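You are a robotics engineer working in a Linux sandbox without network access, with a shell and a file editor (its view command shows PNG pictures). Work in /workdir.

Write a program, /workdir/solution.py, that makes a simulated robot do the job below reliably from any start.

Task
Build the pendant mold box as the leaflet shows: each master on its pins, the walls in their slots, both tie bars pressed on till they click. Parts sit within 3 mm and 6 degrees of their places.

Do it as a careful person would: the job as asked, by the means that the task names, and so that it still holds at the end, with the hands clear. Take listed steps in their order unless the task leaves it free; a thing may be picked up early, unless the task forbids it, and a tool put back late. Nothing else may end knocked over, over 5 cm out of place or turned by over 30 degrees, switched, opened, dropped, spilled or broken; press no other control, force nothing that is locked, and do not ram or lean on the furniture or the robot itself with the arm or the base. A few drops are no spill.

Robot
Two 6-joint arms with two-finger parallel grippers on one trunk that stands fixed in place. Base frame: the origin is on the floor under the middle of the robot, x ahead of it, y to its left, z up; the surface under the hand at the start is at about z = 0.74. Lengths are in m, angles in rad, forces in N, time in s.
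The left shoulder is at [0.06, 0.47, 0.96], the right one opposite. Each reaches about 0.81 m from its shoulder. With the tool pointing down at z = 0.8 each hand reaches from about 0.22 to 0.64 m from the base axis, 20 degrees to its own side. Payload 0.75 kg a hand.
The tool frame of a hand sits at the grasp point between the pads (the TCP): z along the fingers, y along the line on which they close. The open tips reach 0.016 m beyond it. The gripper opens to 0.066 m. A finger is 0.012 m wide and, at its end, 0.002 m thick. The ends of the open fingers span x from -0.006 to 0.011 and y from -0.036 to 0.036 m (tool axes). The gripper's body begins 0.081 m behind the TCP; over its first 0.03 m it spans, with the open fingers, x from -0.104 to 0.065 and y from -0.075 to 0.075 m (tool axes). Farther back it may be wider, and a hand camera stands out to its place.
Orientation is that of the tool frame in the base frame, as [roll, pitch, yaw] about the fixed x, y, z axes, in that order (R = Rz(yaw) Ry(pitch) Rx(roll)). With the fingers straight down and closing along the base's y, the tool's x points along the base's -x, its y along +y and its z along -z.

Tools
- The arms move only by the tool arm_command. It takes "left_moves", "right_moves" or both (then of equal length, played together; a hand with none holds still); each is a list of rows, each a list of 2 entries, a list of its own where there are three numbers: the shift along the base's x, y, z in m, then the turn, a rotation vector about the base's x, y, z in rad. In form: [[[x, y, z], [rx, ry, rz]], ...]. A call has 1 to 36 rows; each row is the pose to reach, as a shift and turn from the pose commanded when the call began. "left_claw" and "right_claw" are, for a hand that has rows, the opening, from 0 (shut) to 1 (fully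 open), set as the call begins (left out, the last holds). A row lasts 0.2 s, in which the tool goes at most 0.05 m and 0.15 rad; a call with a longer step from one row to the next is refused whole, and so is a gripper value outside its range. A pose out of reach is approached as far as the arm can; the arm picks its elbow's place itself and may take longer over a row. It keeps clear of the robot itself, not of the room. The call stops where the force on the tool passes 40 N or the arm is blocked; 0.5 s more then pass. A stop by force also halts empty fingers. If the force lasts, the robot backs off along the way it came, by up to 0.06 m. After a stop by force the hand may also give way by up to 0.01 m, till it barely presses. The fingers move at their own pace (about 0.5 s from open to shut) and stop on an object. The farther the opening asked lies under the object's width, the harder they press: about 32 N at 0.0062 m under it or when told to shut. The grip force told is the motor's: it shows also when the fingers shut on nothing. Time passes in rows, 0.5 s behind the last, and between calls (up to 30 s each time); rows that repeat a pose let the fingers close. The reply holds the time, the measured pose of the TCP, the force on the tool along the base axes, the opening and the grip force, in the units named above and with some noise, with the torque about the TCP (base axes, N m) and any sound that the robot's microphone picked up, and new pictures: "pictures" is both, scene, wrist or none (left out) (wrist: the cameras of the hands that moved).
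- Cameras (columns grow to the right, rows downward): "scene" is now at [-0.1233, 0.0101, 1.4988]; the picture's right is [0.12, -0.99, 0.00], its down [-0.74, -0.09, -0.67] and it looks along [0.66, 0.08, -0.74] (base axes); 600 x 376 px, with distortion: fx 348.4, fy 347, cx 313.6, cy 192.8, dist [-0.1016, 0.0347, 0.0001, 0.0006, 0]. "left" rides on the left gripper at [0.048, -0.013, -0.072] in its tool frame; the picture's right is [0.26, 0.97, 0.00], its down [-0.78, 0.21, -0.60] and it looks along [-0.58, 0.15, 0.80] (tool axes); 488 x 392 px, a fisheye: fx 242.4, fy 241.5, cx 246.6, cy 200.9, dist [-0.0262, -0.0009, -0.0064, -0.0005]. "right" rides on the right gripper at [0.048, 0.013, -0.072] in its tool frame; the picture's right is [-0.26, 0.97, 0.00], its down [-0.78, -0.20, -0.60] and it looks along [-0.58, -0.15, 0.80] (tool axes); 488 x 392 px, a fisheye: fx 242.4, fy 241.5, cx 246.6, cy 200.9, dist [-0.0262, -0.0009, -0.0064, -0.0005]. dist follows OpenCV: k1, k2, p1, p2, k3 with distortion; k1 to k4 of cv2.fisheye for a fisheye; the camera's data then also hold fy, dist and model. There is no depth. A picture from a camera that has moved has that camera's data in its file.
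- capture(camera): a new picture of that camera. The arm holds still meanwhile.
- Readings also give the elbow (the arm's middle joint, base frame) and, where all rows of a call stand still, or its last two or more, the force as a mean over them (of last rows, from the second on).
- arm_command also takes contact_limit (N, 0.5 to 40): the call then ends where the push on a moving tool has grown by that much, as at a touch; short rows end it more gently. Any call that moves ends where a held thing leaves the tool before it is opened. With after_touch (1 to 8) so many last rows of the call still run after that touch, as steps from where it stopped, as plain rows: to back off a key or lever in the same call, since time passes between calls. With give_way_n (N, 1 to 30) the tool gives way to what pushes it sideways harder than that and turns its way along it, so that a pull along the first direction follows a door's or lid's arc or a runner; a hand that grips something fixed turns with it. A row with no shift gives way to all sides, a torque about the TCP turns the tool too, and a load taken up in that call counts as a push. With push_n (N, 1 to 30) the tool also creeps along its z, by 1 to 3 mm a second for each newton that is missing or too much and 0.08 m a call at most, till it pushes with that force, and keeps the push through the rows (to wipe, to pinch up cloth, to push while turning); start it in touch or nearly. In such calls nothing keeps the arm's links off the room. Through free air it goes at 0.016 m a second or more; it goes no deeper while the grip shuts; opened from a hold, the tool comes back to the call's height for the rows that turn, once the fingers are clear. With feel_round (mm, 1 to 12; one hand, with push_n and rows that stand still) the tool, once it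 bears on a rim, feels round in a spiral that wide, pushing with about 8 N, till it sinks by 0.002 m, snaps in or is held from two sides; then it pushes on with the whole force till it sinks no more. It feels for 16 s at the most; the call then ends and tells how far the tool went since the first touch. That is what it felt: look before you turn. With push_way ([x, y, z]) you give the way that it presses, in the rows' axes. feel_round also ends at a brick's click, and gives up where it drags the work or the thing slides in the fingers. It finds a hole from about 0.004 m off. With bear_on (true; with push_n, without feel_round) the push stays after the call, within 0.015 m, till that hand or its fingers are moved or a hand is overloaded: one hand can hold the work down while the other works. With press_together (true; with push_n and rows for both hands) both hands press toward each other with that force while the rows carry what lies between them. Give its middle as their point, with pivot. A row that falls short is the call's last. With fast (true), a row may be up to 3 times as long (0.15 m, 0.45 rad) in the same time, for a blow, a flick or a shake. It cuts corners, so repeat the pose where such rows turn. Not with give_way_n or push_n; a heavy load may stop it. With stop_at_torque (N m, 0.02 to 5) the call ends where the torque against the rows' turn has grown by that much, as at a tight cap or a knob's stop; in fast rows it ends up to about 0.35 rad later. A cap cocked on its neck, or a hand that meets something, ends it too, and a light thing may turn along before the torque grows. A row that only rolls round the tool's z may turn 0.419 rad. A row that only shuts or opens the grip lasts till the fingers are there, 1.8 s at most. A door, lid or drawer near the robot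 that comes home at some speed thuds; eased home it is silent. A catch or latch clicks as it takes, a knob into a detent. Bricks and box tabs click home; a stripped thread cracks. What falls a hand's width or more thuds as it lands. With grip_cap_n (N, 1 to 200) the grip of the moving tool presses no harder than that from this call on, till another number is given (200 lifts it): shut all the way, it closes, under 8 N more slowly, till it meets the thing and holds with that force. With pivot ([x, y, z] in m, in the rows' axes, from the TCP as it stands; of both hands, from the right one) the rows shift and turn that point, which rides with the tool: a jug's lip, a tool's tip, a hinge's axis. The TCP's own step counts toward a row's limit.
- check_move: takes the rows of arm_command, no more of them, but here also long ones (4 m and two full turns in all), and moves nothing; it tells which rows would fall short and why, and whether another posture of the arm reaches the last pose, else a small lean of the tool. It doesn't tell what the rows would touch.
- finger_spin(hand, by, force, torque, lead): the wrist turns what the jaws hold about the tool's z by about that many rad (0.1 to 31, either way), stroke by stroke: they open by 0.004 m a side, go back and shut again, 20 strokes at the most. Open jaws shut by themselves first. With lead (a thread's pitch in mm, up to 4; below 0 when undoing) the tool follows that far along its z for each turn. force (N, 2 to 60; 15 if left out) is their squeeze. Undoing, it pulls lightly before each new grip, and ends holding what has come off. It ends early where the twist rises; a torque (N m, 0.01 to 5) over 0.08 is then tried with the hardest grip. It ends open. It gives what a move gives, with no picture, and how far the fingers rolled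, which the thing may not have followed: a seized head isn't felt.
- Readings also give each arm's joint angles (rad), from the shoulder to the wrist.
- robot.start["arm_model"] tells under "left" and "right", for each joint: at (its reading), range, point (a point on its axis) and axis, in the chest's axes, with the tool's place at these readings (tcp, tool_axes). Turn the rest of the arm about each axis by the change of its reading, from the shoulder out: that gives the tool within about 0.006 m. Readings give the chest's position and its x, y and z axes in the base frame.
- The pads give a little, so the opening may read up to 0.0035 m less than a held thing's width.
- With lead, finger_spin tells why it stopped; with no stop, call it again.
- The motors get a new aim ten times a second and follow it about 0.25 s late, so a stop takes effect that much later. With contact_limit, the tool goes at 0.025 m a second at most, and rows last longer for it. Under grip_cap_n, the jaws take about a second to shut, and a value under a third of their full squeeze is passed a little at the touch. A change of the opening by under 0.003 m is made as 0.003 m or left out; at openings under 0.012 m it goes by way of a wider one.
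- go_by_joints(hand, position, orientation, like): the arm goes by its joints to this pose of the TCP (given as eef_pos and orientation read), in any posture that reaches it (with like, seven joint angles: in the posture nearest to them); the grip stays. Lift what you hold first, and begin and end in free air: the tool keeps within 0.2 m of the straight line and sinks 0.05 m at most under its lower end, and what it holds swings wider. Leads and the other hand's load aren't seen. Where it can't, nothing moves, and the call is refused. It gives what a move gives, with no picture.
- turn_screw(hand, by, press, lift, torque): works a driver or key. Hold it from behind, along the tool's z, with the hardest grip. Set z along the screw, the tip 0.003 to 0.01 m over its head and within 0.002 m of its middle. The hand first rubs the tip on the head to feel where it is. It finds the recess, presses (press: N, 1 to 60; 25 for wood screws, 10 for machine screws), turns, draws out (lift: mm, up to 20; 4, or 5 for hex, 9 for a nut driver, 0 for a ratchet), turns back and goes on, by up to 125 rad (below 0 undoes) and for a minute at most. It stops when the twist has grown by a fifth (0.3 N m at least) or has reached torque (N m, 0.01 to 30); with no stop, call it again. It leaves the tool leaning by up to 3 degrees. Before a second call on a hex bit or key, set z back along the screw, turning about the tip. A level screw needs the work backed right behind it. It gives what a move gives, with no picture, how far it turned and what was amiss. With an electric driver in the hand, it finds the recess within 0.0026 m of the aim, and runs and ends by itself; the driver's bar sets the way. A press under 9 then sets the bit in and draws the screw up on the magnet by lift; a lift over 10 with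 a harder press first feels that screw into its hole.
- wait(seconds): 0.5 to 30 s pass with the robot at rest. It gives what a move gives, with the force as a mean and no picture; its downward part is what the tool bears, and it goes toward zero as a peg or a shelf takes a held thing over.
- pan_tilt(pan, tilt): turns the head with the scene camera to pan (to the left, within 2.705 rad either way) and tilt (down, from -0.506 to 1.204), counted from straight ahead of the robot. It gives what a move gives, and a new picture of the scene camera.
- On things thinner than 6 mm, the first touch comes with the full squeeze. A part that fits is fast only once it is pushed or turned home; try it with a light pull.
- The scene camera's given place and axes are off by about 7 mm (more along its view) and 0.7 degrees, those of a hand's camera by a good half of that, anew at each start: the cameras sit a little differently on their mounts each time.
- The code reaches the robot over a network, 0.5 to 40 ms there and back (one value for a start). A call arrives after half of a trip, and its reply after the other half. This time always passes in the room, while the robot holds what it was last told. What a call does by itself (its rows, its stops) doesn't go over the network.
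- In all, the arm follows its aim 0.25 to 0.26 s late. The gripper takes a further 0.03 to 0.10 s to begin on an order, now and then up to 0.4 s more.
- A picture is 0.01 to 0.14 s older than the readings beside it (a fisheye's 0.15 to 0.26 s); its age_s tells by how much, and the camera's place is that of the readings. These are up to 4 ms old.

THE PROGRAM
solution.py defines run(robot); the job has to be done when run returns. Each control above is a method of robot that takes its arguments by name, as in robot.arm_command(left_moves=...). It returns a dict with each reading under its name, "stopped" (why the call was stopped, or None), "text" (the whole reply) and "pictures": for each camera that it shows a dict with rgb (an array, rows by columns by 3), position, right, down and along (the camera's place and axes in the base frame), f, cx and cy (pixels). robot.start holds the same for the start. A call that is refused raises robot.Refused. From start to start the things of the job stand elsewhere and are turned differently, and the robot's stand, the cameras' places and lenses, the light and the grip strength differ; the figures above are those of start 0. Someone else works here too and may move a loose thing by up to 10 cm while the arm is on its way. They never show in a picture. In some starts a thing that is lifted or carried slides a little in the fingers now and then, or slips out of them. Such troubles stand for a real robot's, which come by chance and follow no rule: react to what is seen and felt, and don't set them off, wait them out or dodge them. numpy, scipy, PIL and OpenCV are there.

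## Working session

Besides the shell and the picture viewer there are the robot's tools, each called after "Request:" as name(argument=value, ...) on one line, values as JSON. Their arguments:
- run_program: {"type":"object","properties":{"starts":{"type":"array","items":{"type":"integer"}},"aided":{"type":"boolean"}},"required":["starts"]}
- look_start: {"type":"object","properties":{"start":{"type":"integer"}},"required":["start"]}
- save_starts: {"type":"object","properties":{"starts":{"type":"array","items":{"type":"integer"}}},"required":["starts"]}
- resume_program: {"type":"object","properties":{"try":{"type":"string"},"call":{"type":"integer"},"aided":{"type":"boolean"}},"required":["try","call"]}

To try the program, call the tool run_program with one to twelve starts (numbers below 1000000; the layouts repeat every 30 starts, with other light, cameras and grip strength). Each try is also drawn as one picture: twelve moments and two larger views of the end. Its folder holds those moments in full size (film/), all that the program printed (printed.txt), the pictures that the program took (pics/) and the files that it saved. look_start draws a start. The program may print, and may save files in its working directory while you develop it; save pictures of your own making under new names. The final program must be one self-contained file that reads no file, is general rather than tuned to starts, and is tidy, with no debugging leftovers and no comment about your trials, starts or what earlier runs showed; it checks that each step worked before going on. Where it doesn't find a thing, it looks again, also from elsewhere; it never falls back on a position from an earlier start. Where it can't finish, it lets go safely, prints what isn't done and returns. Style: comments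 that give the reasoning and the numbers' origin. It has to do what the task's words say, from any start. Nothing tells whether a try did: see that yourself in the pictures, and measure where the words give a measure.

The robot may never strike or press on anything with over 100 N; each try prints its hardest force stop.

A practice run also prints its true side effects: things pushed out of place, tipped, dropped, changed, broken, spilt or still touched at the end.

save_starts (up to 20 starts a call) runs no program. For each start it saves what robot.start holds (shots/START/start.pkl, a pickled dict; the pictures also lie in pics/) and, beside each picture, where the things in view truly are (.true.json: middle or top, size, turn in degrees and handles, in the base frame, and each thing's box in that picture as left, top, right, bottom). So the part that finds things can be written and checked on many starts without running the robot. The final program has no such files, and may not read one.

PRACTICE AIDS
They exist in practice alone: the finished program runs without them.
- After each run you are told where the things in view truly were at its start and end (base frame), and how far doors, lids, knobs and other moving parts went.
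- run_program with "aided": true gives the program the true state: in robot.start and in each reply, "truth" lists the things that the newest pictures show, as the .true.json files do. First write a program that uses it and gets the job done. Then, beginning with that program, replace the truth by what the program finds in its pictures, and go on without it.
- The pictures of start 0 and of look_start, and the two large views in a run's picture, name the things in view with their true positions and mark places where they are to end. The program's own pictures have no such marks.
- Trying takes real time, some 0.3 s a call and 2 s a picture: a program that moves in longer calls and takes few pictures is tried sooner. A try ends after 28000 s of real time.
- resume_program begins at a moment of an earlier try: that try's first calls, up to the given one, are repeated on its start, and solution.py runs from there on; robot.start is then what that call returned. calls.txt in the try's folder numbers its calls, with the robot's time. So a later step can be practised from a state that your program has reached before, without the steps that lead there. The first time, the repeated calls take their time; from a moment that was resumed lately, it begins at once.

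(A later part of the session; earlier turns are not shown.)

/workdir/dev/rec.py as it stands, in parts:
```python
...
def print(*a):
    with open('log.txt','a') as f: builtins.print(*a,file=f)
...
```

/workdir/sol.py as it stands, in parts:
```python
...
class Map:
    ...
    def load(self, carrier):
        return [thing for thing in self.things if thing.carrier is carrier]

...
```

View /workdir/v/a.png

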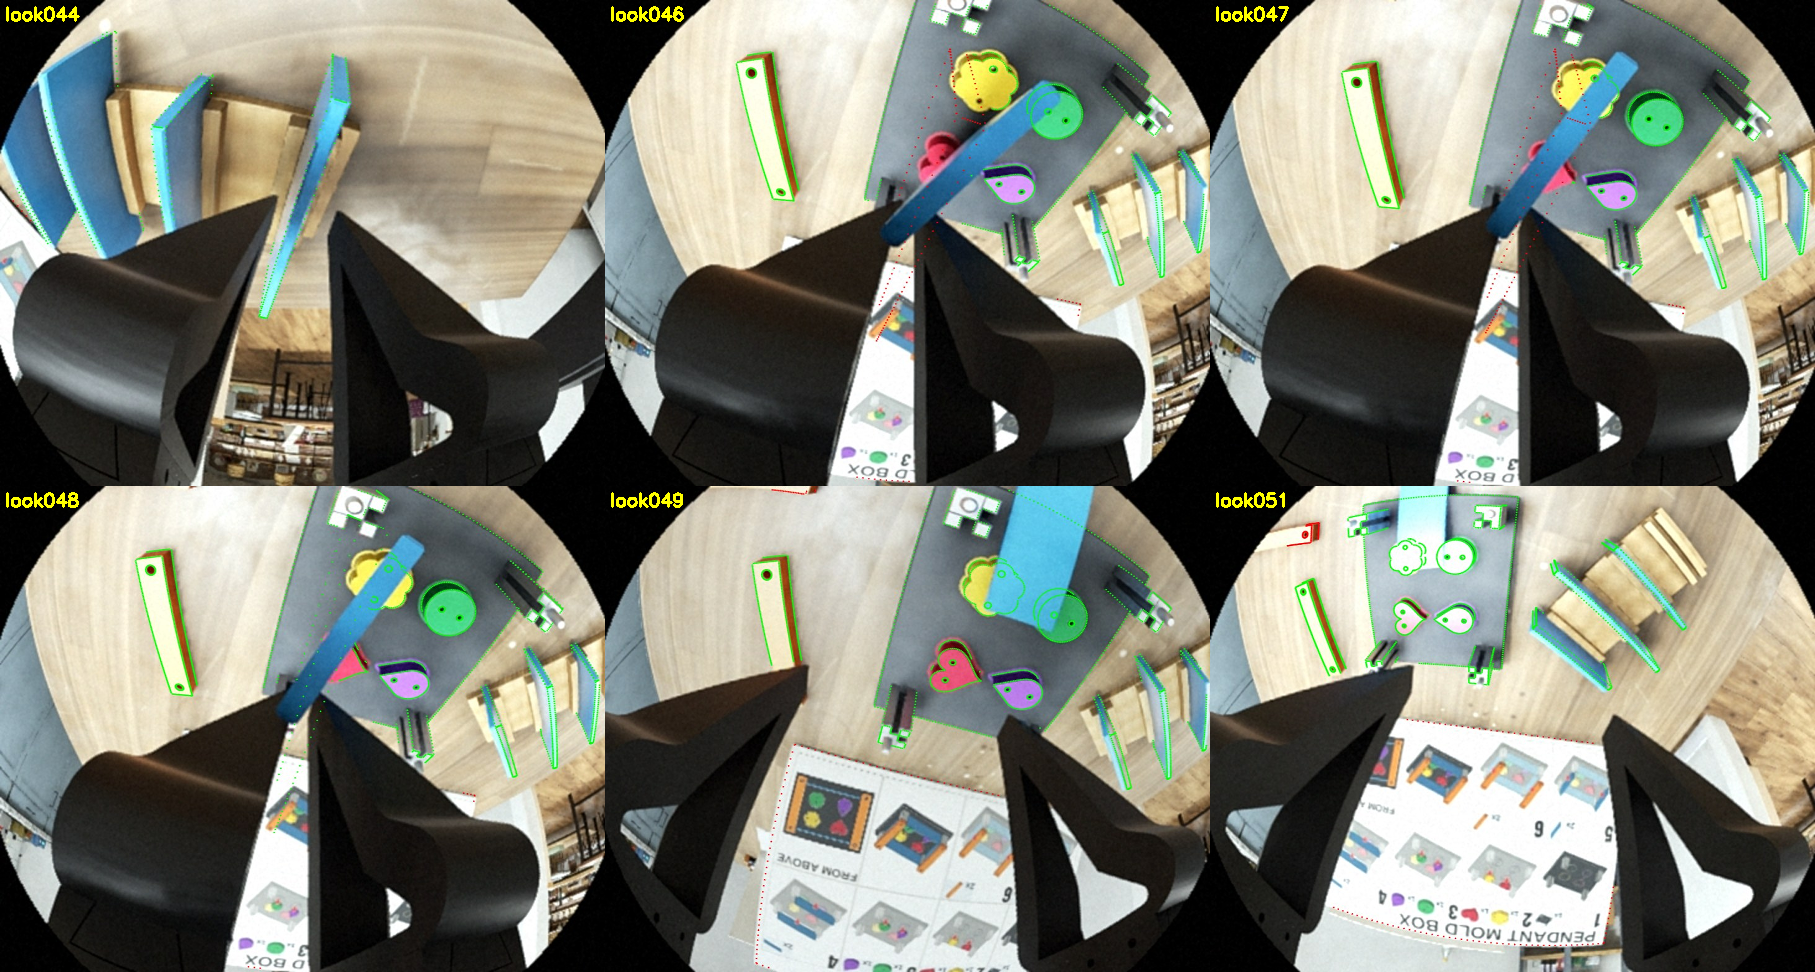

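```bash
cd /workdir && python3 - <<'E'
import pickle
for r,a,b in(('020_start23',150,165),('020_start25',147,162)):
    C=pickle.load(open('runs/%s/calls.pkl'%r,'rb'))
    print([(c[0],round(c[9]*1000,1)) for c in C if a<=c[0]<=b])
E
cat src/2_vision.py
```

```text
[(150, 18.6), (152, 18.6), (153, 4.0), (154, 4.0), (156, 5.9), (157, 5.9), (159, 5.3), (161, 5.3), (163, 0.0), (165, 0.0)]
[(147, 18.9), (149, 18.9), (150, 18.9), (151, 18.9), (152, 3.8), (153, 3.8), (156, 3.8), (157, 3.8), (158, 3.8), (160, 3.8), (162, 3.8)]
# ---------------------------------------------------------------- pictures and edge fitting

class Picture:
    """One picture with its lens; points are given in the camera's frame."""

    def __init__(self, data):
        self.rgb = np.ascontiguousarray(data["rgb"][..., :3])
        self.smooth = cv2.GaussianBlur(self.rgb.astype(np.float32), (0, 0), 0.6)
        self.focal = np.array([data["f"], data.get("fy", data["f"])])
        self.centre = np.array([data["cx"], data["cy"]])
        self.dist = np.asarray(data["dist"], float)
        self.fisheye = data["model"] == "fisheye"
        u, _, v = np.linalg.svd(np.c_[data["right"], data["down"], data["along"]])
        self.pose = pose(u @ v, data["position"])
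        self.blocked = np.zeros(self.rgb.shape[:2], np.uint8)
        if self.fisheye:  # the image circle ends about 60 degrees off the axis
            rows, cols = np.indices(self.blocked.shape)
            off = np.hypot(cols - self.centre[0], rows - self.centre[1]) / self.focal[0]
            self.blocked[off > 0.99] = 1
        self.blocked[:3] = self.blocked[-3:] = self.blocked[:, :3] = self.blocked[:, -3:] = 1
        self._tensor = None

    def project(self, X):
        k = self.dist
        if self.fisheye:
            r = np.hypot(X[..., 0], X[..., 1]) + 1e-12
            theta = np.minimum(np.arctan2(r, X[..., 2]), 1.4)
            t2 = theta * theta
            m = X[..., :2] * (theta * (1 + t2 * (k[0] + t2 * (k[1] + t2 * (k[2] + t2 * k[3])))) / r)[..., None]
        else:
            m = X[..., :2] / np.maximum(X[..., 2:], 1e-3)
            r2 = np.minimum((m * m).sum(-1, keepdims=True), 2.0)
            m = m * (1 + r2 * (k[0] + r2 * (k[1] + r2 * k[4])))
        return m * self.focal + self.centre

    def free(self, uv):
        col = np.clip(np.round(uv[..., 0]), 0, self.blocked.shape[1] - 1).astype(int)
        row = np.clip(np.round(uv[..., 1]), 0, self.blocked.shape[0] - 1).astype(int)
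        return self.blocked[row, col] == 0

    def tensor(self):
        """Colour structure tensor (xx, xy, yy), which gives the edge strength in any direction."""
        if self._tensor is None:
            soft = cv2.GaussianBlur(self.smooth, (0, 0), 0.8)
            gx, gy = (cv2.Sobel(soft, cv2.CV_32F, a, 1 - a) / 8 for a in (1, 0))
            self._tensor = np.dstack([(gx * gx).sum(2), (gx * gy).sum(2), (gy * gy).sum(2)])
        return self._tensor


def sample(image, uv):
    """Bilinear look-up at uv (rows x columns x 2)."""
    return cv2.remap(image, uv.astype(np.float32), None, cv2.INTER_LINEAR, borderMode=cv2.BORDER_REPLICATE)


def hidden(X, screens, margin):
    """Which points (camera frame) lie behind one of the screens, given as (solid, pose) pairs."""
    result = np.zeros(len(X), bool)
    for solid, T in screens:
        back = inv(T)
        result |= solid.hides(back[:3, 3], apply(back, X), margin)
    return result


def visible_edges(picture, T, edges, solids, screens):
    """The edges of a model at T that neither its own solids (with poses in its frame) nor the screens hide."""
    X = apply(T, edges.point)
    keep = picture.free(picture.project(X)) & ((unit(X) * (edges.face @ T[:3, :3].T)).sum(1) < -0.04)
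    edges, X = edges[keep], X[keep]
    return edges[~hidden(X, [(solid, T @ S) for solid, S in solids], -0.6 * MM) & ~hidden(X, screens, 1.2 * MM)]


def project_edges(picture, T, edges):
    """Places of the edge points in the picture, outward normals there, and pixels per metre along them."""
    X = apply(T, edges.point)
    uv = picture.project(X)
    along = unit(picture.project(X + 1e-4 * edges.along @ T[:3, :3].T) - uv)
    normal = np.c_[-along[:, 1], along[:, 0]]
    gain = ((picture.project(X + 1e-4 * edges.out @ T[:3, :3].T) - uv) * normal).sum(1) * 1e4
    return uv, normal * np.where(gain < 0, -1, 1)[:, None], np.abs(gain)


def measure_edges(picture, uv, normal, gain, kind, reach):
    """Looks along each normal for its edge or drawn line; gives offsets in pixels and which were found."""
    # The filter for a drawn line (2 mm wide) follows its size in the picture.
    step = np.where(kind == LINE, np.clip(gain * 0.3 * MM, 0.45, 1.0), 0.5)
    half = int(reach / 0.45) + 7
    s = step[:, None] * np.arange(-half, half + 1)
    profile = sample(picture.smooth, uv[:, None] + normal[:, None] * s[..., None])
    slope = gaussian_filter1d(profile, 1.2, axis=1, order=1) * 2
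    rise = slope.sum(2) / np.sqrt(3)
    vivid = gaussian_filter1d(profile.mean(2) + 0.5 * np.ptp(profile, axis=2), 1.3, axis=1)
    flanks = np.roll(vivid, 5, 1), np.roll(vivid, -5, 1)
    line = np.where(vivid > np.maximum(*flanks) + 3, vivid - (flanks[0] + flanks[1]) / 2, 0) / 2
    response = np.choose(kind[:, None], [norm(slope), rise, line])
    before, after = np.roll(response, 1, 1), np.roll(response, -1, 1)
    peak = (response >= before) & (response > after) & (response > 4.5) & (np.abs(s) <= reach)
    # A clear edge near the expected place beats a stronger one farther off.
    merit = np.where(peak, np.sqrt(np.clip(response, 0, 60)) * np.exp(-(s / reach) ** 2), 0)
    at = np.arange(len(uv)), merit.argmax(1)
    fine = 0.5 * (before[at] - after[at]) / (before[at] - 2 * response[at] + after[at] - 1e-9)
    return s[at] + step * np.clip(fine, -1, 1), peak[at]


class Fit:
    """A fitted pose (camera from model), its information matrix and the share of edge points that agree."""

    def __init__(self, T, info, count, share):
        self.T, self.info, self.count, self.share = T, info, count, share


def fit_edges(picture, T, visible, prior, reaches=(5, 3, 2, 1.5), prior_pose=None):
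    """Robust Gauss-Newton fit of a pose; visible(T) gives the edges to use, prior is about prior_pose."""
    prior_pose = T if prior_pose is None else prior_pose
    info, count, share = np.zeros((6, 6)), 0, 0.0
    for reach in reaches:
        edges = visible(T)
        if len(edges) < 8:
            return Fit(T, np.zeros((6, 6)), 0, 0.0)
        uv, normal, gain = project_edges(picture, T, edges)
        offset, found = measure_edges(picture, uv, normal, gain, edges.kind, reach)
        target = uv + normal * offset[:, None]
        scale = max(0.35, reach / 5)
        # Bright faces swell by about a quarter pixel; that is solved for too, or it would pass for nearness.
        swell = np.array([1.0, -1.0, 0.0])[edges.kind]
        for _ in range(4):
            X = apply(T, edges.point)
            uv = picture.project(X)
            J = np.stack([((picture.project(X + 1e-5 * T[:3, k]) - uv) * normal).sum(1) * 1e5 for k in range(3)], 1)
            J = np.c_[J, np.cross(edges.point, J)]
            error = ((target - uv) * normal).sum(1)
            # Neighbouring points err together, so each counts as if it were good to 0.6 pixels only.
            weight = found * edges.weight / (1 + (error / scale) ** 2) / 0.6 ** 2
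            pull = weight * swell / (weight @ swell ** 2 + 0.25 ** -2)
            weighted = J * weight[:, None] - np.outer(pull, (weight * swell) @ J)
            info = J.T @ weighted
            T = T @ from_vector(np.linalg.solve(
                info + prior, weighted.T @ error - prior @ to_vector(inv(prior_pose) @ T)))
        good = found & (np.abs(error) < np.maximum(0.8, 0.35 * MM * gain))  # bevels blur an edge by so much
        count, share = int(good.sum()), float(np.average(good, weights=edges.weight))
    return Fit(T, info, count, share)


def search_edges(picture, T, edges, trials):
    """Scores trial offsets (x, y, z, yaw in the model's frame) by the edge strength under the model."""
    scores = []
    for part in np.array_split(trials, len(trials) // 1500 + 1):
        c, s = np.cos(part[:, 3:]), np.sin(part[:, 3:])

        def placed(P):
            X = np.stack([c * P[:, 0] - s * P[:, 1], s * P[:, 0] + c * P[:, 1], P[:, 2] + 0 * c], -1)
            return picture.project(apply(T, X + part[:, None, :3]))

        uv = placed(edges.point)
        d = unit(placed(edges.point + 1e-4 * edges.along) - uv)
        t = sample(picture.tensor(), uv)
        across = t[..., 0] * d[..., 1] ** 2 - 2 * t[..., 1] * d[..., 0] * d[..., 1] + t[..., 2] * d[..., 0] ** 2
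        strength = np.sqrt(np.maximum(across, 0)) - np.sqrt(np.maximum(t[..., 0] + t[..., 2] - across, 0))
        # Capped, so that many agreeing points count for more than a few strong ones.
        strength = np.where(picture.free(uv), np.clip(strength / 14, -0.3, 1), 0.2)
        scores.append(np.average(strength, axis=1, weights=edges.weight))
    return np.concatenate(scores)


def sweep(picture, T, edges, cover):
    """The three best poses near T on a grid 1.5 pixels fine that takes in 2.5 standard deviations."""
    edges = edges[::len(edges) // 130 + 1]
    eye, radius = inv(T)[:3, 3], norm(edges.point[:, :2]).max()
    distance = norm(eye - edges.point.mean(0))
    ray = unit(eye - edges.point.mean(0))
    step = 1.5 * distance / picture.focal[0]
    # A change of height is tried along the line of sight, where it only changes the size.
    mix = np.array([[1, 0, ray[0], 0], [0, 1, ray[1], 0], [0, 0, ray[2], 0], [0, 0, 0, 1]])
    back = np.linalg.pinv(mix) @ np.eye(6)[[0, 1, 2, 5]]
    halves = 2.5 * np.sqrt(np.diag(back @ cover @ back.T))
    steps = step * np.array([1, 1, distance / radius, 1 / radius])
    steps *= max(np.prod(2 * halves / steps + 1) / 20000, 1) ** 0.25
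    trials = grid(*map(span, halves, steps))
    scores = search_edges(picture, T, edges, trials @ mix.T)
    for _ in range(3):
        best = trials[scores.argmax()]
        yield T @ flat(*mix @ best)
        scores[(np.abs(trials - best) / steps).max(1) < 1.5] = -1


def locate(picture, T, cover, edges, solids, screens, start=None):
    """Fits a shape that is expected at T with this covariance; if it isn't right there, sweeps for it."""
    def visible(at):
        return visible_edges(picture, at, edges, solids, screens)

    prior = np.linalg.inv(cover)
    fit = fit_edges(picture, T if start is None else start, visible, prior, prior_pose=T)
    if fit.share < 0.88 and len(visible(T)) >= 8:
        for guess in sweep(picture, T, visible(T), cover):
            fit = max(fit, fit_edges(picture, guess, visible, prior, (3, 2, 1.5, 1.5), T), key=lambda f: f.share)
            if not 0.45 < fit.share < 0.88:  # settled, or nothing like it
                break
    return fit


def model_error(picture, T, model):
    """Covariance of what even a good fit is off by, from shadows, glare and bevels: a part of a pixel."""
    distance = norm(T[:3, 3])
    pixel, ray = distance / picture.focal[0], T[:3, :3].T @ T[:3, 3] / distance
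    cover = np.diag([0.1 * MM + 0.15 * pixel] * 3 + [0.1 * DEG + 0.4 * pixel / model.radius] * 3) ** 2
    cover[:3, :3] += np.outer(ray, ray) * (0.25 * distance * pixel / model.radius) ** 2
    return cover


def hue_fits(picture, T, model, screens):
    """Whether a part at T shows its hue. Glare turns level tops almost white, and then they can't tell."""
    ring = contour(model.outline, 0, step=4 * MM).point * 0.8
    X = apply(T, ring + (0, 0, model.height - 3 * MM if model in WALLS else model.height))
    uv = picture.project(X[~hidden(X, screens, 2 * MM)])
    uv = uv[picture.free(uv)]
    if len(uv) < 5:
        return True
    hue, saturation, _ = cv2.cvtColor(sample(picture.smooth, uv[None]), cv2.COLOR_RGB2HSV)[0].T
    return np.mean((np.abs(wrap((hue - model.hue) * DEG)) < 40 * DEG) | (saturation < 0.22)) > 0.7


def likely_poses(picture, camera, edges, height, yaws, centre, half, count, pixel=2 * MM):
    """Where level edges at this height match best: rows of x, y, yaw, in a box round centre.

    The picture is laid flat at that height. An edge is written as its strength times
    exp(2i * direction), so that one correlation for each yaw scores every place.
    """
    xs, ys = (c + span(h, pixel) for c, h in zip(centre, half))
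    X = apply(inv(camera), np.c_[grid(xs, ys), np.full(len(xs) * len(ys), height)]).reshape(len(xs), len(ys), 3)
    uv = picture.project(X)
    soft = cv2.GaussianBlur(sample(picture.smooth, uv), (0, 0), 0.8)
    gx, gy = np.gradient(soft, axis=(0, 1))
    field = ((gx + 1j * gy) ** 2).sum(2)
    strength = np.sqrt(np.abs(field)) + 1e-6
    field = np.complex64(field / strength ** 2 * np.minimum(strength / 12, 1) * picture.free(uv))
    shape = [fft.next_fast_len(n + int(norm(edges.point[:, :2]).max() / pixel)) for n in field.shape]
    spectrum = fft.fft2(field, shape)
    best, best_yaw = np.zeros(field.shape, np.float32), np.zeros(field.shape)
    for yaw in yaws:
        turned = edges.moved(turn(2, yaw))
        template = np.zeros(shape, np.complex64)
        np.add.at(template, tuple(np.round(turned.point[:, :2] / pixel).astype(int).T),
                  (turned.along[:, 1] - 1j * turned.along[:, 0]) ** 2 / len(edges))
        score = fft.ifft2(spectrum * fft.fft2(template).conj()).real[:len(xs), :len(ys)]
        best_yaw[score > best] = yaw
        best = np.maximum(best, score)
    i, j = np.nonzero((best == cv2.dilate(best, np.ones((11, 11)))) & (best > 0.25))
    order = np.argsort(-best[i, j])[:count]
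    return np.c_[xs[i], ys[j], best_yaw[i, j]][order]
```

```bash
cd /workdir && cat src/1_models.py src/1b_parts.py
```

```text
# ---------------------------------------------------------------- shapes

UP = np.array([0.0, 0.0, 1.0])
ANY, DARK, LINE = range(3)  # kinds of edge: any change of colour, darker inside, a drawn line


class Edges:
    """Points on a model's edges, each with its direction, outward direction, kind and weight.

    A point shows only from the side that its face looks to.
    """

    def __init__(self, point, along, out, face=UP, kind=ANY, weight=1.0):
        self.point = np.asarray(point, float)
        self.along, self.out, self.face = (np.broadcast_to(v, self.point.shape) for v in (along, out, face))
        self.kind, self.weight = (np.broadcast_to(v, len(self.point)) for v in (kind, weight))

    def fields(self):
        return self.point, self.along, self.out, self.face, self.kind, self.weight

    def __len__(self):
        return len(self.point)

    def __getitem__(self, which):
        return Edges(*(v[which] for v in self.fields()))

    def moved(self, T):
        turned = (v @ T[:3, :3].T for v in (self.along, self.out, self.face))
        return Edges(apply(T, self.point), *turned, self.kind, self.weight)


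def join(edges):
    return Edges(*(np.concatenate(v) for v in zip(*(e.fields() for e in edges))))


def segment(a, b, out, face=UP, kind=ANY, weight=1.0, step=1.5 * MM, skip=1.0 * MM):
    """A straight edge, without its very ends."""
    a, b = np.asarray(a, float), np.asarray(b, float)
    length = norm(b - a)
    t = np.linspace(skip, length - skip, max(2, int(length / step)))
    return Edges(a + t[:, None] * unit(b - a), unit(b - a), out, face, kind, weight)


def contour(outline, z, kind=ANY, weight=1.0, step=1.2 * MM, foot=False):
    """A closed level curve (counter-clockwise), without its corners; a foot shows only from outside."""
    ring = np.vstack([outline, outline[:1]])
    arc = np.r_[0, np.cumsum(norm(np.diff(ring, axis=0)))]
    t = np.linspace(0, arc[-1], max(12, int(arc[-1] / step)), endpoint=False)

    def at(s):
        return np.stack([np.interp(s % arc[-1], arc, ring[:, k]) for k in (0, 1)] + [np.full(len(s), z)], 1)

    ahead, behind = unit(at(t + 0.7 * MM) - at(t)), unit(at(t) - at(t - 0.7 * MM))
    along = unit(ahead + behind)
    out = np.cross(along, UP)
    return Edges(at(t), along, out, out if foot else UP, kind, weight)[(ahead * behind).sum(1) > 0.85]


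def circle(x, y, radius, n=48):
    t = np.linspace(0, 2 * np.pi, n, endpoint=False)
    return np.c_[x + radius * np.cos(t), y + radius * np.sin(t)]


def rectangle(half_x, half_y):
    return np.array([[-1, -1], [1, -1], [1, 1], [-1, 1]]) * [half_x, half_y]


def grown(outline, by, pixel=0.05 * MM):
    """The outline moved outward by so much."""
    half = int((np.abs(outline).max() + 3 * MM) / pixel)
    image = np.ones((2 * half, 2 * half), np.uint8)
    cv2.fillPoly(image, [np.round((outline / pixel + half) * 16).astype(np.int32)], 0, shift=4)
    near = cv2.distanceTransform(image, cv2.DIST_L2, cv2.DIST_MASK_PRECISE) <= by / pixel
    ring = cv2.findContours(near.astype(np.uint8), cv2.RETR_EXTERNAL, cv2.CHAIN_APPROX_NONE)[0][0][::-1, 0]
    return (gaussian_filter1d(ring.astype(float), 4, axis=0, mode="wrap")[::4] - half) * pixel


class Solid:
    """The convex hull of some points."""

    def __init__(self, points):
        self.points = np.asarray(points, float)
        self.planes = np.unique(ConvexHull(self.points).equations.round(6), axis=0)

    def distance(self, X):
        """Signed distance of points from the surface (too small off the corners)."""
        return (X @ self.planes[:, :3].T + self.planes[:, 3]).max(-1)

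    def hides(self, eye, X, margin):
        """Which of the points lie behind the solid, grown by margin."""
        outside = self.planes[:, :3] @ eye + self.planes[:, 3] - margin
        closing = (eye - X) @ self.planes[:, :3].T
        t = outside / np.where(np.abs(closing) < 1e-9, 1e-9, closing)
        enter, leave = np.where(closing >= 0, t, 0).max(1), np.where(closing < 0, t, 1).min(1)
        return enter < np.minimum(leave, 1)


def prism(outline, bottom, top):
    outline = cv2.approxPolyDP(cv2.convexHull(np.float32(outline)), 0.3 * MM, True)[:, 0]
    return Solid(np.vstack([np.c_[outline, np.full(len(outline), z)] for z in (bottom, top)]))


def heart_outline():
    """The usual heart curve, 38 mm wide, tip toward -y."""
    t = np.linspace(2 * np.pi, 0, 120, endpoint=False)
    y = 13 * np.cos(t) - 5 * np.cos(2 * t) - 2 * np.cos(3 * t) - np.cos(4 * t)
    return np.c_[16 * np.sin(t) ** 3, y - (y.max() + y.min()) / 2] * 38 / 32 * MM


def flower_outline(hub=10.0, petal=7.9):
    """Six round petals, two of them on the x axis."""
    t = np.linspace(0, 2 * np.pi, 120, endpoint=False)
    a = (t + np.pi / 6) % (np.pi / 3) - np.pi / 6
    r = hub * np.cos(a) + np.sqrt(petal ** 2 - (hub * np.sin(a)) ** 2)
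    return np.c_[r * np.cos(t), r * np.sin(t)] * MM


def teardrop_outline(radius=14.5, length=40.0):
    """A circle and its tangents to the tip, which points toward +y."""
    a = np.arccos(radius / (length - radius))
    t = np.linspace(np.pi / 2 + a, 2.5 * np.pi - a, 60)
    return np.vstack([np.c_[radius * np.cos(t), radius * np.sin(t) + radius - length / 2], [0, length / 2]]) * MM


# ---------------------------------------------------------------- the things of the job
# Outer sizes are the parts' own; the finer measures come from close pictures. Each model has its
# origin under its middle; the base has it on top of its plate.

PLATE = 16 * MM
POST_TOP, PEG_TOP, PIN_TOP = 44.3 * MM, 56 * MM, 7 * MM
CORNERS = ((1, 1), (-1, 1), (-1, -1), (1, -1))


class Model:
    """What a kind of thing looks like: edges to fit, convex solids, hue (degrees) and like-looking turns.

    Its origin rests at the height `rest`; the finder goes by its edges that lie `level` above that.
    """

    def __init__(self, name, outline, height, edges, hue=None, turns=1, rest=TABLE, level=None, solids=None):
        self.name, self.outline, self.height, self.edges, self.hue = name, outline, height, edges, hue
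        self.turns = np.arange(turns) * 2 * np.pi / turns
        self.rest, self.level = rest, height if level is None else level
        self.solids = solids or [prism(outline, 0, height)]
        self.radius = norm(outline).max()


def pierced(name, outline, height, holes, bore, hue, turns):
    """A flat part with two holes, which are its clearest marks."""
    edges = [contour(outline, height), contour(outline, 0, weight=0.3, foot=True)]
    edges += [contour(circle(x * MM, y * MM, bore / 2), height, DARK, 1.5, 0.8 * MM) for x, y in holes]
    model = Model(name, outline, height, join(edges), hue, turns)
    model.holes = np.array(holes) * MM
    return model


def uprights(half_x, half_y, bottom, top, weight):
    """The four upright edges of a box; each shows if one of its faces does."""
    return join([segment((sx * half_x, sy * half_y, bottom), (sx * half_x, sy * half_y, top), unit(np.array(
        [sx, sy, 0.0])), face, weight=weight, step=3 * MM) for sx, sy in CORNERS for face in ((sx, 0, 0), (0, sy, 0))])


def wall(name, length):
    """Its short ends have more points for their length: they alone tell where it is lengthwise."""
    x, y, height = length / 2, 2.5 * MM, 45 * MM
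    edges = [uprights(x, y, 0, height, 1.0)]
    for s in (1, -1):
        edges += [segment((-x, s * y, height), (x, s * y, height), (0, s, 0), step=3 * MM),
                  segment((-x, s * y, 0), (x, s * y, 0), (0, s, 0), (0, s, 0), weight=0.5, step=4 * MM),
                  segment((s * x, -y, height), (s * x, y, height), (s, 0, 0), weight=1.5, step=0.6 * MM)]
    return Model(name, rectangle(x, y), height, join(edges), 203, 2)


def close_up(model):
    """The edges to go by in the hand. So near, the bevels of long edges pass for distance: ends and holes count most."""
    point, along, out, face, kind, weight = model.edges.fields()
    if model in MASTERS:
        return model.edges
    telling = (np.abs(along[:, 1]) > 0.9) | (kind == DARK)
    return Edges(point, along, out, face, kind, weight * np.where(telling, 1, 0.2))


def leaflet_model(half=0.21, back=0.145, height=0.265, depth=0.193):
    """A board that leans back on a prop; its origin is the middle of its foot."""
    corners = np.array([(-half, 0, 0), (half, 0, 0), (half, back, height), (-half, back, height)])
    face = unit(np.array([0, -height, back]))
    edges = [segment(a, b, np.cross(unit(b - a), face), face, step=8 * MM)
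             for a, b in zip(corners, np.roll(corners, -1, 0))]
    wedge = Solid(np.vstack([corners, corners[:2] + (0, depth, 0)]))
    return Model("leaflet", rectangle(half, depth / 2) + (0, depth / 2), height, join(edges), level=0, solids=[wedge])


HEART = pierced("heart master", heart_outline(), 11 * MM, [(-8, 7.1), (8, 7.1)], 4 * MM, 350, 1)
FLOWER = pierced("flower master", flower_outline(), 11 * MM, [(-11, 0), (11, 0)], 4 * MM, 50, 2)
TEARDROP = pierced("teardrop master", teardrop_outline(), 11 * MM, [(0, 8.1), (0, -11)], 4 * MM, 278, 1)
DISC = pierced("disc master", circle(0, 0, 17 * MM), 11 * MM, [(0, -7), (0, 7)], 4 * MM, 143, 2)
BAR = pierced("tie bar", rectangle(68 * MM, 11 * MM), 14 * MM, [(-58, 0), (58, 0)], 8 * MM, 30, 2)
LONG_WALL, SHORT_WALL = wall("long wall", 142 * MM), wall("short wall", 102 * MM)
MASTERS, WALLS = (FLOWER, HEART, DISC, TEARDROP), (LONG_WALL, SHORT_WALL)
LEAFLET = leaflet_model()
# Wood on wood shows badly, so the rack is seen by the walls that stand in it.
RACK = Model("rack", rectangle(40 * MM, 95 * MM), 19 * MM, HEART.edges[:0], level=53 * MM)
RACK_SEATS = [(model, shift(0, y * MM, 8 * MM)) for model, y in zip(WALLS * 2, (-75, -25, 25, 75))]
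# The robot's own platform overhangs the table's near edge.
PLATFORM_EDGE, PLATFORM_UNDERSIDE, PLATFORM_TOP = 0.175, 0.773, 0.833
PLATFORM = (prism(rectangle(0.3, 0.6), TABLE, PLATFORM_TOP), shift(x=PLATFORM_EDGE - 0.3))

# The places on the base, in the leaflet's order.
PLACES = [(model, flat(x * MM, y * MM, z * MM, yaw * DEG)) for model, x, y, z, yaw in (
    (FLOWER, 33, 24, 0, 0), (HEART, -33, 23, 0, 0), (DISC, 33, -24, 0, 0), (TEARDROP, -33, -23, 0, 0),
    (LONG_WALL, 0, 55, 0, 0), (LONG_WALL, 0, -55, 0, 0), (SHORT_WALL, 75, 0, 0, 90), (SHORT_WALL, -75, 0, 0, 90),
    (BAR, 78, 0, 45, 90), (BAR, -78, 0, 45, 90))]
POSTS = [shift(sx * 75 * MM, sy * 55 * MM) for sx, sy in CORNERS]


def base_model():
    """A dark plate with the masters' outlines drawn on it, and four slotted posts with a peg each."""
    edges = [contour(grown(model.outline, 1.3 * MM), 0, LINE).moved(place) for model, place in PLACES[:4]]
    edges.append(contour(rectangle(94.3 * MM, 74.3 * MM), 0, step=2.5 * MM))
    a, b = 9.45 * MM, 3.2 * MM  # a post's top and its slots, as the bevels make them look
    top = np.array([(a, a), (-a, a), (-a, b), (-b, b), (-b, -b), (-a, -b), (-a, -a), (-b, -a), (-b, -b), (b, -b),
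                    (b, -a), (a, -a)])
    solids = [prism(rectangle(95 * MM, 75 * MM), -PLATE, 0)]
    for post, (sx, sy) in zip(POSTS, CORNERS):
        edges.append(contour((top * (sx, sy))[::sx * sy], POST_TOP, weight=0.5).moved(post))
        edges.append(uprights(10 * MM, 10 * MM, 3 * MM, POST_TOP, 0.25).moved(post))
        solids.append(prism(rectangle(10 * MM, 10 * MM) + post[:2, 3], 0, POST_TOP))
        solids.append(prism(circle(sx * 78 * MM, sy * 58 * MM, 4 * MM, 8), POST_TOP, PEG_TOP))
    return Model("base", rectangle(95 * MM, 75 * MM), PEG_TOP, join(edges), rest=TABLE + PLATE, level=0,
                 solids=solids)


BASE = base_model()


# ---------------------------------------------------------------- the hand

TIP = 16 * MM  # the fingertips lie so far beyond the TCP
PAD_X = 2 * MM  # the middle of the tips along the tool's x


def nominal_mount(hand):
    """The hand camera in the tool frame, as the data sheet has it."""
    s = 1 if hand == "left" else -1
    along, right = unit(np.array([-0.5763, s * 0.153, 0.8028])), np.array([s * 0.2568, 0.9664, 0])
    down = unit(np.cross(along, right))
    return pose(np.c_[np.cross(down, along), down, along], [0.048, -s * 0.013, -0.0723])


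def finger_edges(gap):
    """Outline edges of the open fingers (mm, y outward from the tip), measured by stereo over their travel."""
    t = np.linspace(50, -50, 14) * DEG
    arc = np.c_[15.7 + 10.1 * np.cos(t), np.full(14, 26.5), -49.5 + 10.1 * np.sin(t)] * MM
    one = join([Edges(arc, np.c_[-np.sin(t), 0 * t, np.cos(t)], (0, 1, 0), kind=DARK)] + [
        segment(np.array(a) * MM, np.array(b) * MM, out, kind=DARK, step=2 * MM, skip=2 * MM) for a, b, out in (
            ((7, 0, 16.1), (-2.8, 0, 16.1), (0, -1, 0)), ((-4.5, 0.45, 11.3), (-24.7, 6.05, -44.6), (0, -1, 0)),
            ((7.5, 3.3, 13.5), (15.7, 20.8, -27.2), (1, 0, 0)))]).moved(shift(y=gap / 2))
    return join([one, one.moved(MIRROR)])


def finger_solids():
    """Convex pieces of the finger on the +y side, when shut: blade, bump and carrier."""
    blade = [(7, 0, 16), (-3, 0, 16), (7, 2.3, 16), (-3, 2.3, 16), (18, 5, -38), (18, 25.4, -38),
             (-29, 7, -57), (-20, 26.5, -57), (18, 7, -57), (18, 26.5, -57)]
    bump = [(x, y, z) for x, z in circle(15.7, -49.5, 10.1, 12) for y in (5.5, 26.5)]
    carrier = [(x, y, z) for x in (-34, 18) for y in (6, 30) for z in (-57, -72)]
    return [Solid(np.array(points) * MM) for points in (blade, bump, carrier)]


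FINGER = finger_solids()
MIRROR = np.diag([1.0, -1, 1, 1])


def fingers(T, gap):
    """Both fingers of a tool at T, as (solid, pose) pairs."""
    return [(solid, T @ side @ shift(y=gap / 2)) for side in (np.eye(4), MIRROR) for solid in FINGER]
```

```bash
cd /workdir && cat src/5_plan.py
```

```text
# ---------------------------------------------------------------- choosing grasps, spots and paths

def hand_points():
    """Points on the underside of the shut hand, and which way each moves as it opens."""
    ends = np.array([[(7, 0, 16), (18, 5, -38)], [(-3, 0, 16), (-29, 7, -57)], [(7, 2.3, 16), (18, 25.4, -38)],
                     [(-3, 2.3, 16), (-20, 26.5, -57)], [(2, 2.3, 16), (0, 26, -42)]])
    finger = np.vstack([np.linspace(a, b, 9) for a, b in ends] + [
        grid([23, 26], [6, 16, 26.5], [-43]), grid([-34, -8, 18], [6, 30], [-57])])
    body = np.vstack([grid(np.linspace(-104, 65, 8), np.linspace(-75, 75, 7), [-81]),
                      grid([35, 70], [-30, 0, 30], [-58]), grid([-80, 90], [-50, 0, 50], [-130])])  # with the camera
    sides = np.r_[np.ones(len(finger)), -np.ones(len(finger)), np.zeros(len(body))]
    return np.vstack([finger, finger * (1, -1, 1), body]) * MM, np.outer(sides, (0, 0.5, 0))


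class Space:
    """How far a point is, sideways, from all that reaches up to its height.

    Nothing on the table overhangs, so a pose that is clear can also be reached from straight above.
    """

    PIXEL, CORNER, SHAPE = 2 * MM, np.array([0.0, -0.65]), (480, 650)
    LEVELS = TABLE + np.r_[np.arange(1, 100, 4), np.arange(100, 300, 25)] * MM
    HAND, OPENS = hand_points()

    def __init__(self, solids, floor=TABLE):
        top = np.zeros(self.SHAPE)
        for solid, T in solids:
            cells = self.cell(apply(T, solid.points))
            box = tuple(slice(c.min(), c.max() + 1) for c in cells)
            xy = np.stack(np.mgrid[box], -1) * self.PIXEL + self.CORNER
            planes = solid.planes @ inv(T)
            room = -(xy @ planes[:, :2].T + planes[:, 3])
            roof, side = planes[:, 2] > 0.05, np.abs(planes[:, 2]) <= 0.05
            inside = (room[..., side] > -self.PIXEL / 2).all(-1)
            top[box] = np.maximum(top[box], (room[..., roof] / planes[roof, 2]).min(-1) * inside)
        self.distance = self.PIXEL * np.array([cv2.distanceTransform(
            np.uint8(top <= max(level, floor + MM)), cv2.DIST_L2, 5) for level in self.LEVELS])

    def cell(self, X):
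        return tuple(np.clip(np.round((X[..., k] - self.CORNER[k]) / self.PIXEL), 0, self.SHAPE[k] - 1).astype(int)
                     for k in (0, 1))

    def room(self, poses, points):
        """The least distance of these points, for each of the poses."""
        X = points @ poses[:, :3, :3].transpose(0, 2, 1) + poses[:, None, :3, 3]
        level = np.maximum(np.searchsorted(self.LEVELS, X[..., 2] - 3 * MM) - 1, 0)
        return self.distance[(level, *self.cell(X))].min(1)

    def hand_room(self, tools, gaps):
        gaps = np.broadcast_to(gaps, len(tools))
        return np.concatenate([self.room(tools[k:k + 4000], self.HAND + self.OPENS * gaps[k:k + 4000, None, None])
                               for k in range(0, max(len(tools), 1), 4000)])


class Grasps:
    """Ways to hold a thing: tool poses in its frame, the widths gripped, and how much each is disliked."""

    def __init__(self, grips, tips, pitches=(0,), rolls=(0,)):
        """A grip is (closing direction in degrees, x, y, width in mm, cost); tips is their height in the thing."""
        rows = []
        for (angle, x, y, width, cost), flip, pitch, roll in itertools.product(grips, (-90, 90), pitches, rolls):
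            # A lean lowers one corner of the 10 mm wide tips, or one of the open fingers.
            lift = 5 * abs(np.sin(pitch * DEG)) + (width / 2 + 6) * abs(np.sin(roll * DEG))
            tool = hand_pose(x * MM, y * MM, (tips + lift) * MM, (angle + flip) * DEG, pitch * DEG, roll * DEG)
            rows.append((tool @ shift(-PAD_X, 0, -TIP), width * MM, cost + (pitch / 35) ** 2 + (roll / 18) ** 2))
        self.tools, self.widths, self.costs = map(np.array, zip(*rows))


def wall_grasps(model):
    """Best a little off the middle, so that both ends show; nearer an end and with a lean, the hand reaches farther."""
    half = model.outline[:, 0].max() / MM
    grasps = Grasps([(90, s * (half - end), 0, 5, cost) for s in (1, -1) for end, cost in ((48, 0), (32, 0.3))],
                    23, LEANS[1:])
    grasps.costs += 3 * (grasps.tools[:, 0, 0] * grasps.tools[:, 0, 3] < 0)
    return grasps


LEANS = (-35, -26, -18, -9, 0, 9, 18, 26)  # beyond these the camera or the housing nears the table
BAR_GRIPS = [(90, x, 0, 22, 0.25 * (abs(x) / 30) ** 2) for x in (-60, -45, -28, -12, 0, 12, 28, 45, 60)]
# The grips are where the outlines have two parallel sides; one on a sharp tip is second choice.
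GRASPS = {
    HEART: Grasps([(0, 0, 7.6, 38, 0)] + [grip for s in (1, -1) for grip in (
        (12 * s, 0, 7.4, 38, 0.1), (48 * s, 1.5 * s, 5.5, 32, 0.1), (72 * s, 6 * s, 0, 36, 0.5))], 2.5, LEANS),
    FLOWER: Grasps([(a, 0, 0, 33, 0) if a % 60 else (a, 0, 0, 36, 1) for a in range(0, 180, 30)], 2.5, LEANS),
    TEARDROP: Grasps([(a, 0, -5.5, 29, 0) for a in range(-30, 31, 15)] + [(90, 0, 0, 40, 0.6)], 2.5, LEANS),
    DISC: Grasps([(a, 0, 0, 34, 0) for a in range(0, 180, 20)], 2.5, LEANS),
    BAR: Grasps(BAR_GRIPS[2:-2], 4, LEANS),
    LONG_WALL: wall_grasps(LONG_WALL), SHORT_WALL: wall_grasps(SHORT_WALL)}
# Just to move it on the table, a bar may also be taken by an end and with a sideways lean.
MOVING_GRASPS = {**GRASPS, BAR: Grasps(BAR_GRIPS, 2.5, LEANS + (34,), (-20, -14, -7, 0, 7, 14, 20))}
POST_GRASPS = [Grasps([(a, *post[:2, 3] / MM, 20, 0) for a in (0, 90)], 24, LEANS) for post in POSTS]
PRESSES = Grasps([(a, x, 0, 0, (x / 20) ** 2) for a in range(0, 180, 30) for x in (-24, -12, 0, 12, 24)], 14, LEANS)
IMPOSSIBLE = -20  # any merit below this
PLAY = 7 * MM  # on each side of a thing as the fingers come down; half of it when they let go


def backed(tools):
    """Where the hand takes its last look before it slides onto a thing along its fingers."""
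    return tools @ shift(z=-0.03)


def platform_room(tools, gaps):
    """The least distance from the robot's platform, at these poses and on the way there."""
    points = Space.HAND + Space.OPENS * gaps[:, None, None]
    room = []
    for poses, underside in ((tools, PLATFORM_UNDERSIDE), (backed(tools), TABLE)):
        x, z = ((points * poses[:, None, k, :3]).sum(-1) + poses[:, k, 3:] for k in (0, 2))
        room.append(np.hypot(np.maximum(x - PLATFORM_EDGE, 0), z - np.clip(z, underside, PLATFORM_TOP)).min(1))
    return np.minimum(*room)


def ease(arm, space, tools, gaps, least, spare=0.13):
    """How easily tool poses can be come down to: 2 is freely, 0 with just the margins, IMPOSSIBLE not at all.

    The margins are `least` from things, `spare` from the joints' ends, and 11 mm from the platform,
    which the robot shuns by its own, less exact readings. Half of them may be given up at a price.
    """
    shape, tools = tools.shape[:-2], tools.reshape(-1, 4, 4)
    gaps = np.broadcast_to(gaps, shape).ravel()
    reach = np.minimum(slack(inverse(arm.name, tools)), slack(inverse(arm.name, raised(tools))) + 0.09)
    room, able = np.zeros(len(tools)), reach > 0.45 * spare
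    room[able] = space.hand_room(tools[able], gaps[able])
    near = (room > 0) & (tools[:, 0, 3] < 0.34)
    room[near] = np.minimum(room[near], platform_room(tools[near], gaps[near]) - 11 * MM + least)
    kept = np.minimum(np.minimum(reach / spare, room / least), 1)
    merit = (np.sqrt(np.clip((reach - spare) / 0.35, 0, 1)) + np.sqrt(np.clip((room - least) / (9 * MM), 0, 1))
             - 6 * (1 - kept))
    for T in arm.failures:  # what went wrong once is tried in another way
        merit -= np.exp(-(norm(tools[:, :3, 3] - T[:3, 3]) / 0.03) ** 2 - 4 * ((tools - T)[:, :3, :3] ** 2).sum((1, 2)))
    return np.where(kept > 0.45, merit, 5 * IMPOSSIBLE).reshape(shape)


class Plan:
    """One pick and place: who takes what by which grasp, and where it goes."""

    def __init__(self, merit, arm, part, grasps, index, goal):
        self.merit, self.arm, self.part, self.goal = merit, arm, part, goal
        self.grasp, self.width = grasps.tools[index], grasps.widths[index]


def best_of(plans):
    return max(plans, key=lambda plan: plan.merit)


def ways_round(model, place):
    return np.array([place @ turn(2, angle) for angle in model.turns])


class Planner:
    """Chooses the hand and grasp for each part, and makes room or reach where there is none."""

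    def __init__(self, world):
        self.world, self.arms = world, (world.left, world.right)
        # The table is convex, so it lies under all that is between the things as they first stood.
        self.table = ConvexHull(np.vstack([apply(world.pose(thing), contour(thing.model.outline, 0).point)[:, :2]
                                           for thing in world.loose() if thing.known])).equations
        # Which grasps have room at each place, either way round, when the parts before it are in.
        base, self.roomy = flat(0.45, 0, BASE.rest, 0), []
        solids = [(solid, base) for solid in BASE.solids]
        for model, place in PLACES:
            grasps, space = GRASPS[model], Space(solids, BASE.rest)
            self.roomy.append(np.array([space.hand_room(base @ goal @ grasps.tools, grasps.widths + PLAY) > 4 * MM
                                        for goal in ways_round(model, place)]))
            solids.append((model.solids[0], base @ place))

    def route(self, arm, target):
        """Poses that lead to a target: up, across and down, by way of points nearer the shoulder if need be."""
        def drawn_in(T, by):
            return shift(*by * unit(SHOULDER[arm.name][:2] - T[:2, 3]), by) @ T

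        space, options = Space(self.world.solids() + [PLATFORM]), []
        ends = [max(T, arm.above(T), key=lambda T: T[2, 3]) for T in (arm.tool(), target)]
        for by in (0, 0.04, 0.08, 0.13):
            stops = [ends[0], *(drawn_in(T, by) for T in ends if by), ends[1]]
            q = inverse(arm.name, np.array(stops))
            q = np.array(sum((arm.path(a, b, 0.02) for a, b in zip(q, q[1:])), []))
            tools = np.array([forward(arm.name, row) for row in q])
            room = space.hand_room(tools, arm.gap)
            if arm.held:
                room = np.minimum(room, space.room(tools @ arm.held.seat, contour(arm.held.model.outline, -8 * MM).point))
            # The ends are what they are; only what is tighter than both counts against a route.
            options.append((min(room.min() - min(room[0], room[-1], 0.03), 0) + min(slack(q).min(), 0) - 0.02 * by, stops))
        return max(options, key=lambda option: option[0])[1] + [target]

    def on_table(self, xy, margin=0.0):
        return (xy @ self.table[:, :2].T + self.table[:, 2]).max(-1) < -margin

    def placing(self, arm, part, place, base=None):
        """For each grasp, the ease of setting the part in its place, and the better way round to do so."""
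        world, grasps, goals = self.world, GRASPS[part.model], ways_round(part.model, place)
        if base is None:
            base, solids = world.pose(world.base), world.solids(part)
        else:
            solids = [(solid, base @ T) for solid, T in world.shape(world.base)[1]]
        space, tools = Space(solids, BASE.rest), base @ goals[:, None] @ grasps.tools
        merit = np.minimum(*(ease(arm, space, tools, grasps.widths + more, 2.5 * MM) for more in (0, PLAY)))
        return merit.max(0) - grasps.costs, goals[merit.argmax(0)]

    def picking(self, arm, part, grasps):
        """For each grasp, the ease of taking the part from where it is."""
        space = Space(self.world.solids(part))
        return ease(arm, space, self.world.pose(part) @ grasps.tools, grasps.widths + 2 * PLAY, 4 * MM)

    def direct(self, arm, part, place):
        """A hand's best way to take a part from where it is to its place."""
        grasps = GRASPS[part.model]
        merit, goals = self.placing(arm, part, place)
        merit += self.picking(arm, part, grasps)
        best = merit.argmax()
        return Plan(merit[best], arm, part, grasps, best, goals[best])

    def onward(self, arm, goals, floor):
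        """The best of these poses for the part in a hand, as it is held now: merit and index."""
        tools = goals @ inv(arm.held.seat)
        merit = ease(arm, Space(self.world.solids(), floor), tools, arm.gap + PLAY, 1.0 * MM, 0.06)
        merit -= norm(goals[:, :2, 3] - arm.tool()[:2, 3])
        return merit.max(), merit.argmax()

    def pressing(self, arm, bar):
        """Where a hand best sets its shut fingertips on a bar."""
        tools = self.world.pose(bar) @ PRESSES.tools
        merit = ease(arm, Space(self.world.solids()), shift(z=8 * MM) @ tools, 0, 4 * MM, 0.1) - PRESSES.costs
        merit -= 0.05 * ((tools - arm.tool())[:, :3, :3] ** 2).sum((1, 2))  # spares a needless turn
        return Plan(merit.max(), arm, bar, PRESSES, merit.argmax(), None)

    def spots(self, model, space):
        """Free poses on the table."""
        xy = grid(np.arange(0.2, 0.62, 0.02), np.arange(-0.36, 0.4, 0.02))
        yaws = np.arange(0, 2 * np.pi / len(model.turns), 15 * DEG)
        spots = np.array([flat(x, y, TABLE, yaw) for x, y in xy[self.on_table(xy, 10 * MM)] for yaw in yaws])
        rim = contour(model.outline, 0, step=8 * MM).point
        spots = spots[(spots[:, 0, :3] @ rim.T).min(1) + spots[:, 0, 3] > PLATFORM_EDGE + 16 * MM]
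        return spots[space.room(spots, rim) > 16 * MM]

    def relay(self, part, place, base=None, keep_out=()):
        """The best way to put a part down where a hand can then take it to its place."""
        world, model, here = self.world, part.model, self.world.pose(part)
        now = Space(world.solids(part))
        later = Space(world.solids(part) + list(keep_out)) if keep_out else now
        spots = self.spots(model, later)
        onward = np.max([self.best_at(arm, later, spots, GRASPS[model], self.placing(arm, part, place, base)[0])[0]
                         for arm in self.arms], 0)
        # Any other spot is still worth something if it lies nearer to where both hands reach.
        onward = np.where(onward > IMPOSSIBLE, onward, -2 - 10 * norm(spots[:, :2, 3] - (0.3, 0)))
        plans, grasps = [], MOVING_GRASPS[model]
        for arm in self.arms:
            merit, index = self.best_at(arm, now, spots, grasps, self.picking(arm, part, grasps) - grasps.costs)
            merit += 1.5 * onward - norm(spots[:, :2, 3] - here[:2, 3])
            best = merit.argmax()
            plans.append(Plan(merit[best], arm, part, grasps, index[best], spots[best]))
        return best_of(plans)

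    @staticmethod
    def best_at(arm, space, spots, grasps, merits):
        """For each spot the best merit and grasp, among grasps that have these merits from elsewhere."""
        good = np.argsort(-merits)[:np.clip((merits > IMPOSSIBLE).sum(), 1, 60)]
        total = np.full((len(spots), len(good)), -200.0)
        near = norm(spots[:, :2, 3] - SHOULDER[arm.name][:2]) < 0.74
        total[near] = merits[good] + ease(arm, space, spots[near, None] @ grasps.tools[good],
                                          grasps.widths[good] + 2 * PLAY, 8 * MM)
        return total.max(1), good[total.argmax(1)]

    def overreach(self, todo):
        """A measure for poses of the base: by how much the hardest place to do lies beyond where a hand works well."""
        # Flat parts can be passed on over the table, but a wall has to come straight from the rack.
        strain = {(arm, wall): 0.02 * np.maximum(1.4 - self.picking(arm, wall, GRASPS[wall.model]), 0)
                  for wall in self.world.load(self.world.rack) for arm in self.arms}

        def least(bases, k, wall=None):
            model, place = PLACES[k]
            grasps, result = GRASPS[model], np.ones(len(bases))
            for arm in self.arms:
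                extra = 0.015 * grasps.costs + ~self.roomy[k] + strain.get((arm, wall), 0)
                tools = bases[:, None] @ (ways_round(model, place)[:, None] @ grasps.tools)[extra < 0.1]
                stretch = norm(tools[..., :2, 3] - WRIST * tools[..., :2, 2] - SHOULDER[arm.name][:2])
                over = np.maximum(stretch - 0.582, 0.1 * (0.2 - slack(inverse(arm.name, tools))))  # 2 cm short of straight
                result = np.minimum(result, (over + extra[extra < 0.1]).min(1, initial=1))
            return result

        def measure(bases):
            worst = [least(bases, k) for k in todo if PLACES[k][0] not in WALLS]
            for model in WALLS:
                places = [k for k in todo if PLACES[k][0] is model]
                walls = [part for part in self.world.load(self.world.rack) if part.model is model] + [None, None]
                if places:
                    worst.append(np.min([np.max([least(bases, *pair) for pair in zip(places, order)], 0)
                                         for order in itertools.permutations(walls[:len(places)])], 0))
            return np.max(worst, 0)

        return measure

    def drag(self, todo, least):
        """The best straight pull on a post, of `least` cm or more: a Plan, the base's poses on the way, and the parts that lie in it."""
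        world, start = self.world, self.world.pose(self.world.base)
        parts = [thing for thing in world.loose() if thing.model.hue is not None]
        now = Space(world.solids())
        fixed = Space(world.solids(world.base, *parts, *world.load(world.base)) + [PLATFORM])
        rim = contour(BASE.outline, -PLATE, step=12 * MM).point
        marks = [apply(world.pose(part), contour(part.model.outline, 0, step=8 * MM).point) for part in parts]
        overreach, options = self.overreach(todo), []
        for (post, grasps), angle in itertools.product(zip(POSTS, POST_GRASPS), np.arange(0, 360, 10) * DEG):
            way, poses = np.array([np.cos(angle), np.sin(angle), 0]), [start]
            if way @ unit(start[:3, :3] @ post[:3, 3]) < 0:
                continue  # pushed rather than pulled, the base would swerve
            for _ in range(24):
                # Sliding friction turns it toward the pull; 0.1 m is the radius at which it bears on the table.
                lever = poses[-1][:3, :3] @ post[:3, 3]
                spin = np.cross(lever, way)[2] * 0.01 / (0.1 ** 2 + lever @ lever)
                poses.append(shift(*way * 0.01) @ poses[-1] @ post @ turn(2, spin) @ inv(post))
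            poses = np.array(poses)
            room = fixed.room(poses, rim)
            gaps = np.array([[(np.abs(apply(inv(T), X)[:, :2]) - BASE.outline[2]).max(1).min() for X in marks]
                             for T in poses]).reshape(len(poses), -1)
            struck = np.maximum.accumulate(gaps < np.minimum(gaps[0] - MM, 0.015)) | (gaps < np.minimum(gaps[0], 0.03))
            over = overreach(poses)
            cost = (0.06 * np.arange(len(poses)) + 0.7 * struck.sum(1) + 150 * np.maximum(over, 0)
                    + 25 * np.maximum(over + 0.025, 0) + 100 * np.maximum(min(room[0], 0.025) - room, 0)
                    + np.abs(wrap(np.arctan2(poses[:, 1, 0], poses[:, 0, 0]) - yaw_of(start))))
            cost[(np.minimum.accumulate(room) < min(room[0], 12 * MM)) | ~self.on_table(poses[:, :2, 3], 0.05)] = np.inf
            end = least + cost[least:].argmin()
            for arm in self.arms:
                merit = np.minimum(ease(arm, now, start @ grasps.tools, 0.044, 5 * MM),
                                   ease(arm, fixed, poses[end] @ grasps.tools, 0.044, 8 * MM)) - grasps.costs
                options.append((Plan(merit.max() - cost[end], arm, world.base, grasps, merit.argmax(), poses[end]),
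                                poses[:end + 1], [part for part, hit in zip(parts, struck[end]) if hit]))
        return max(options, key=lambda option: option[0].merit)
```

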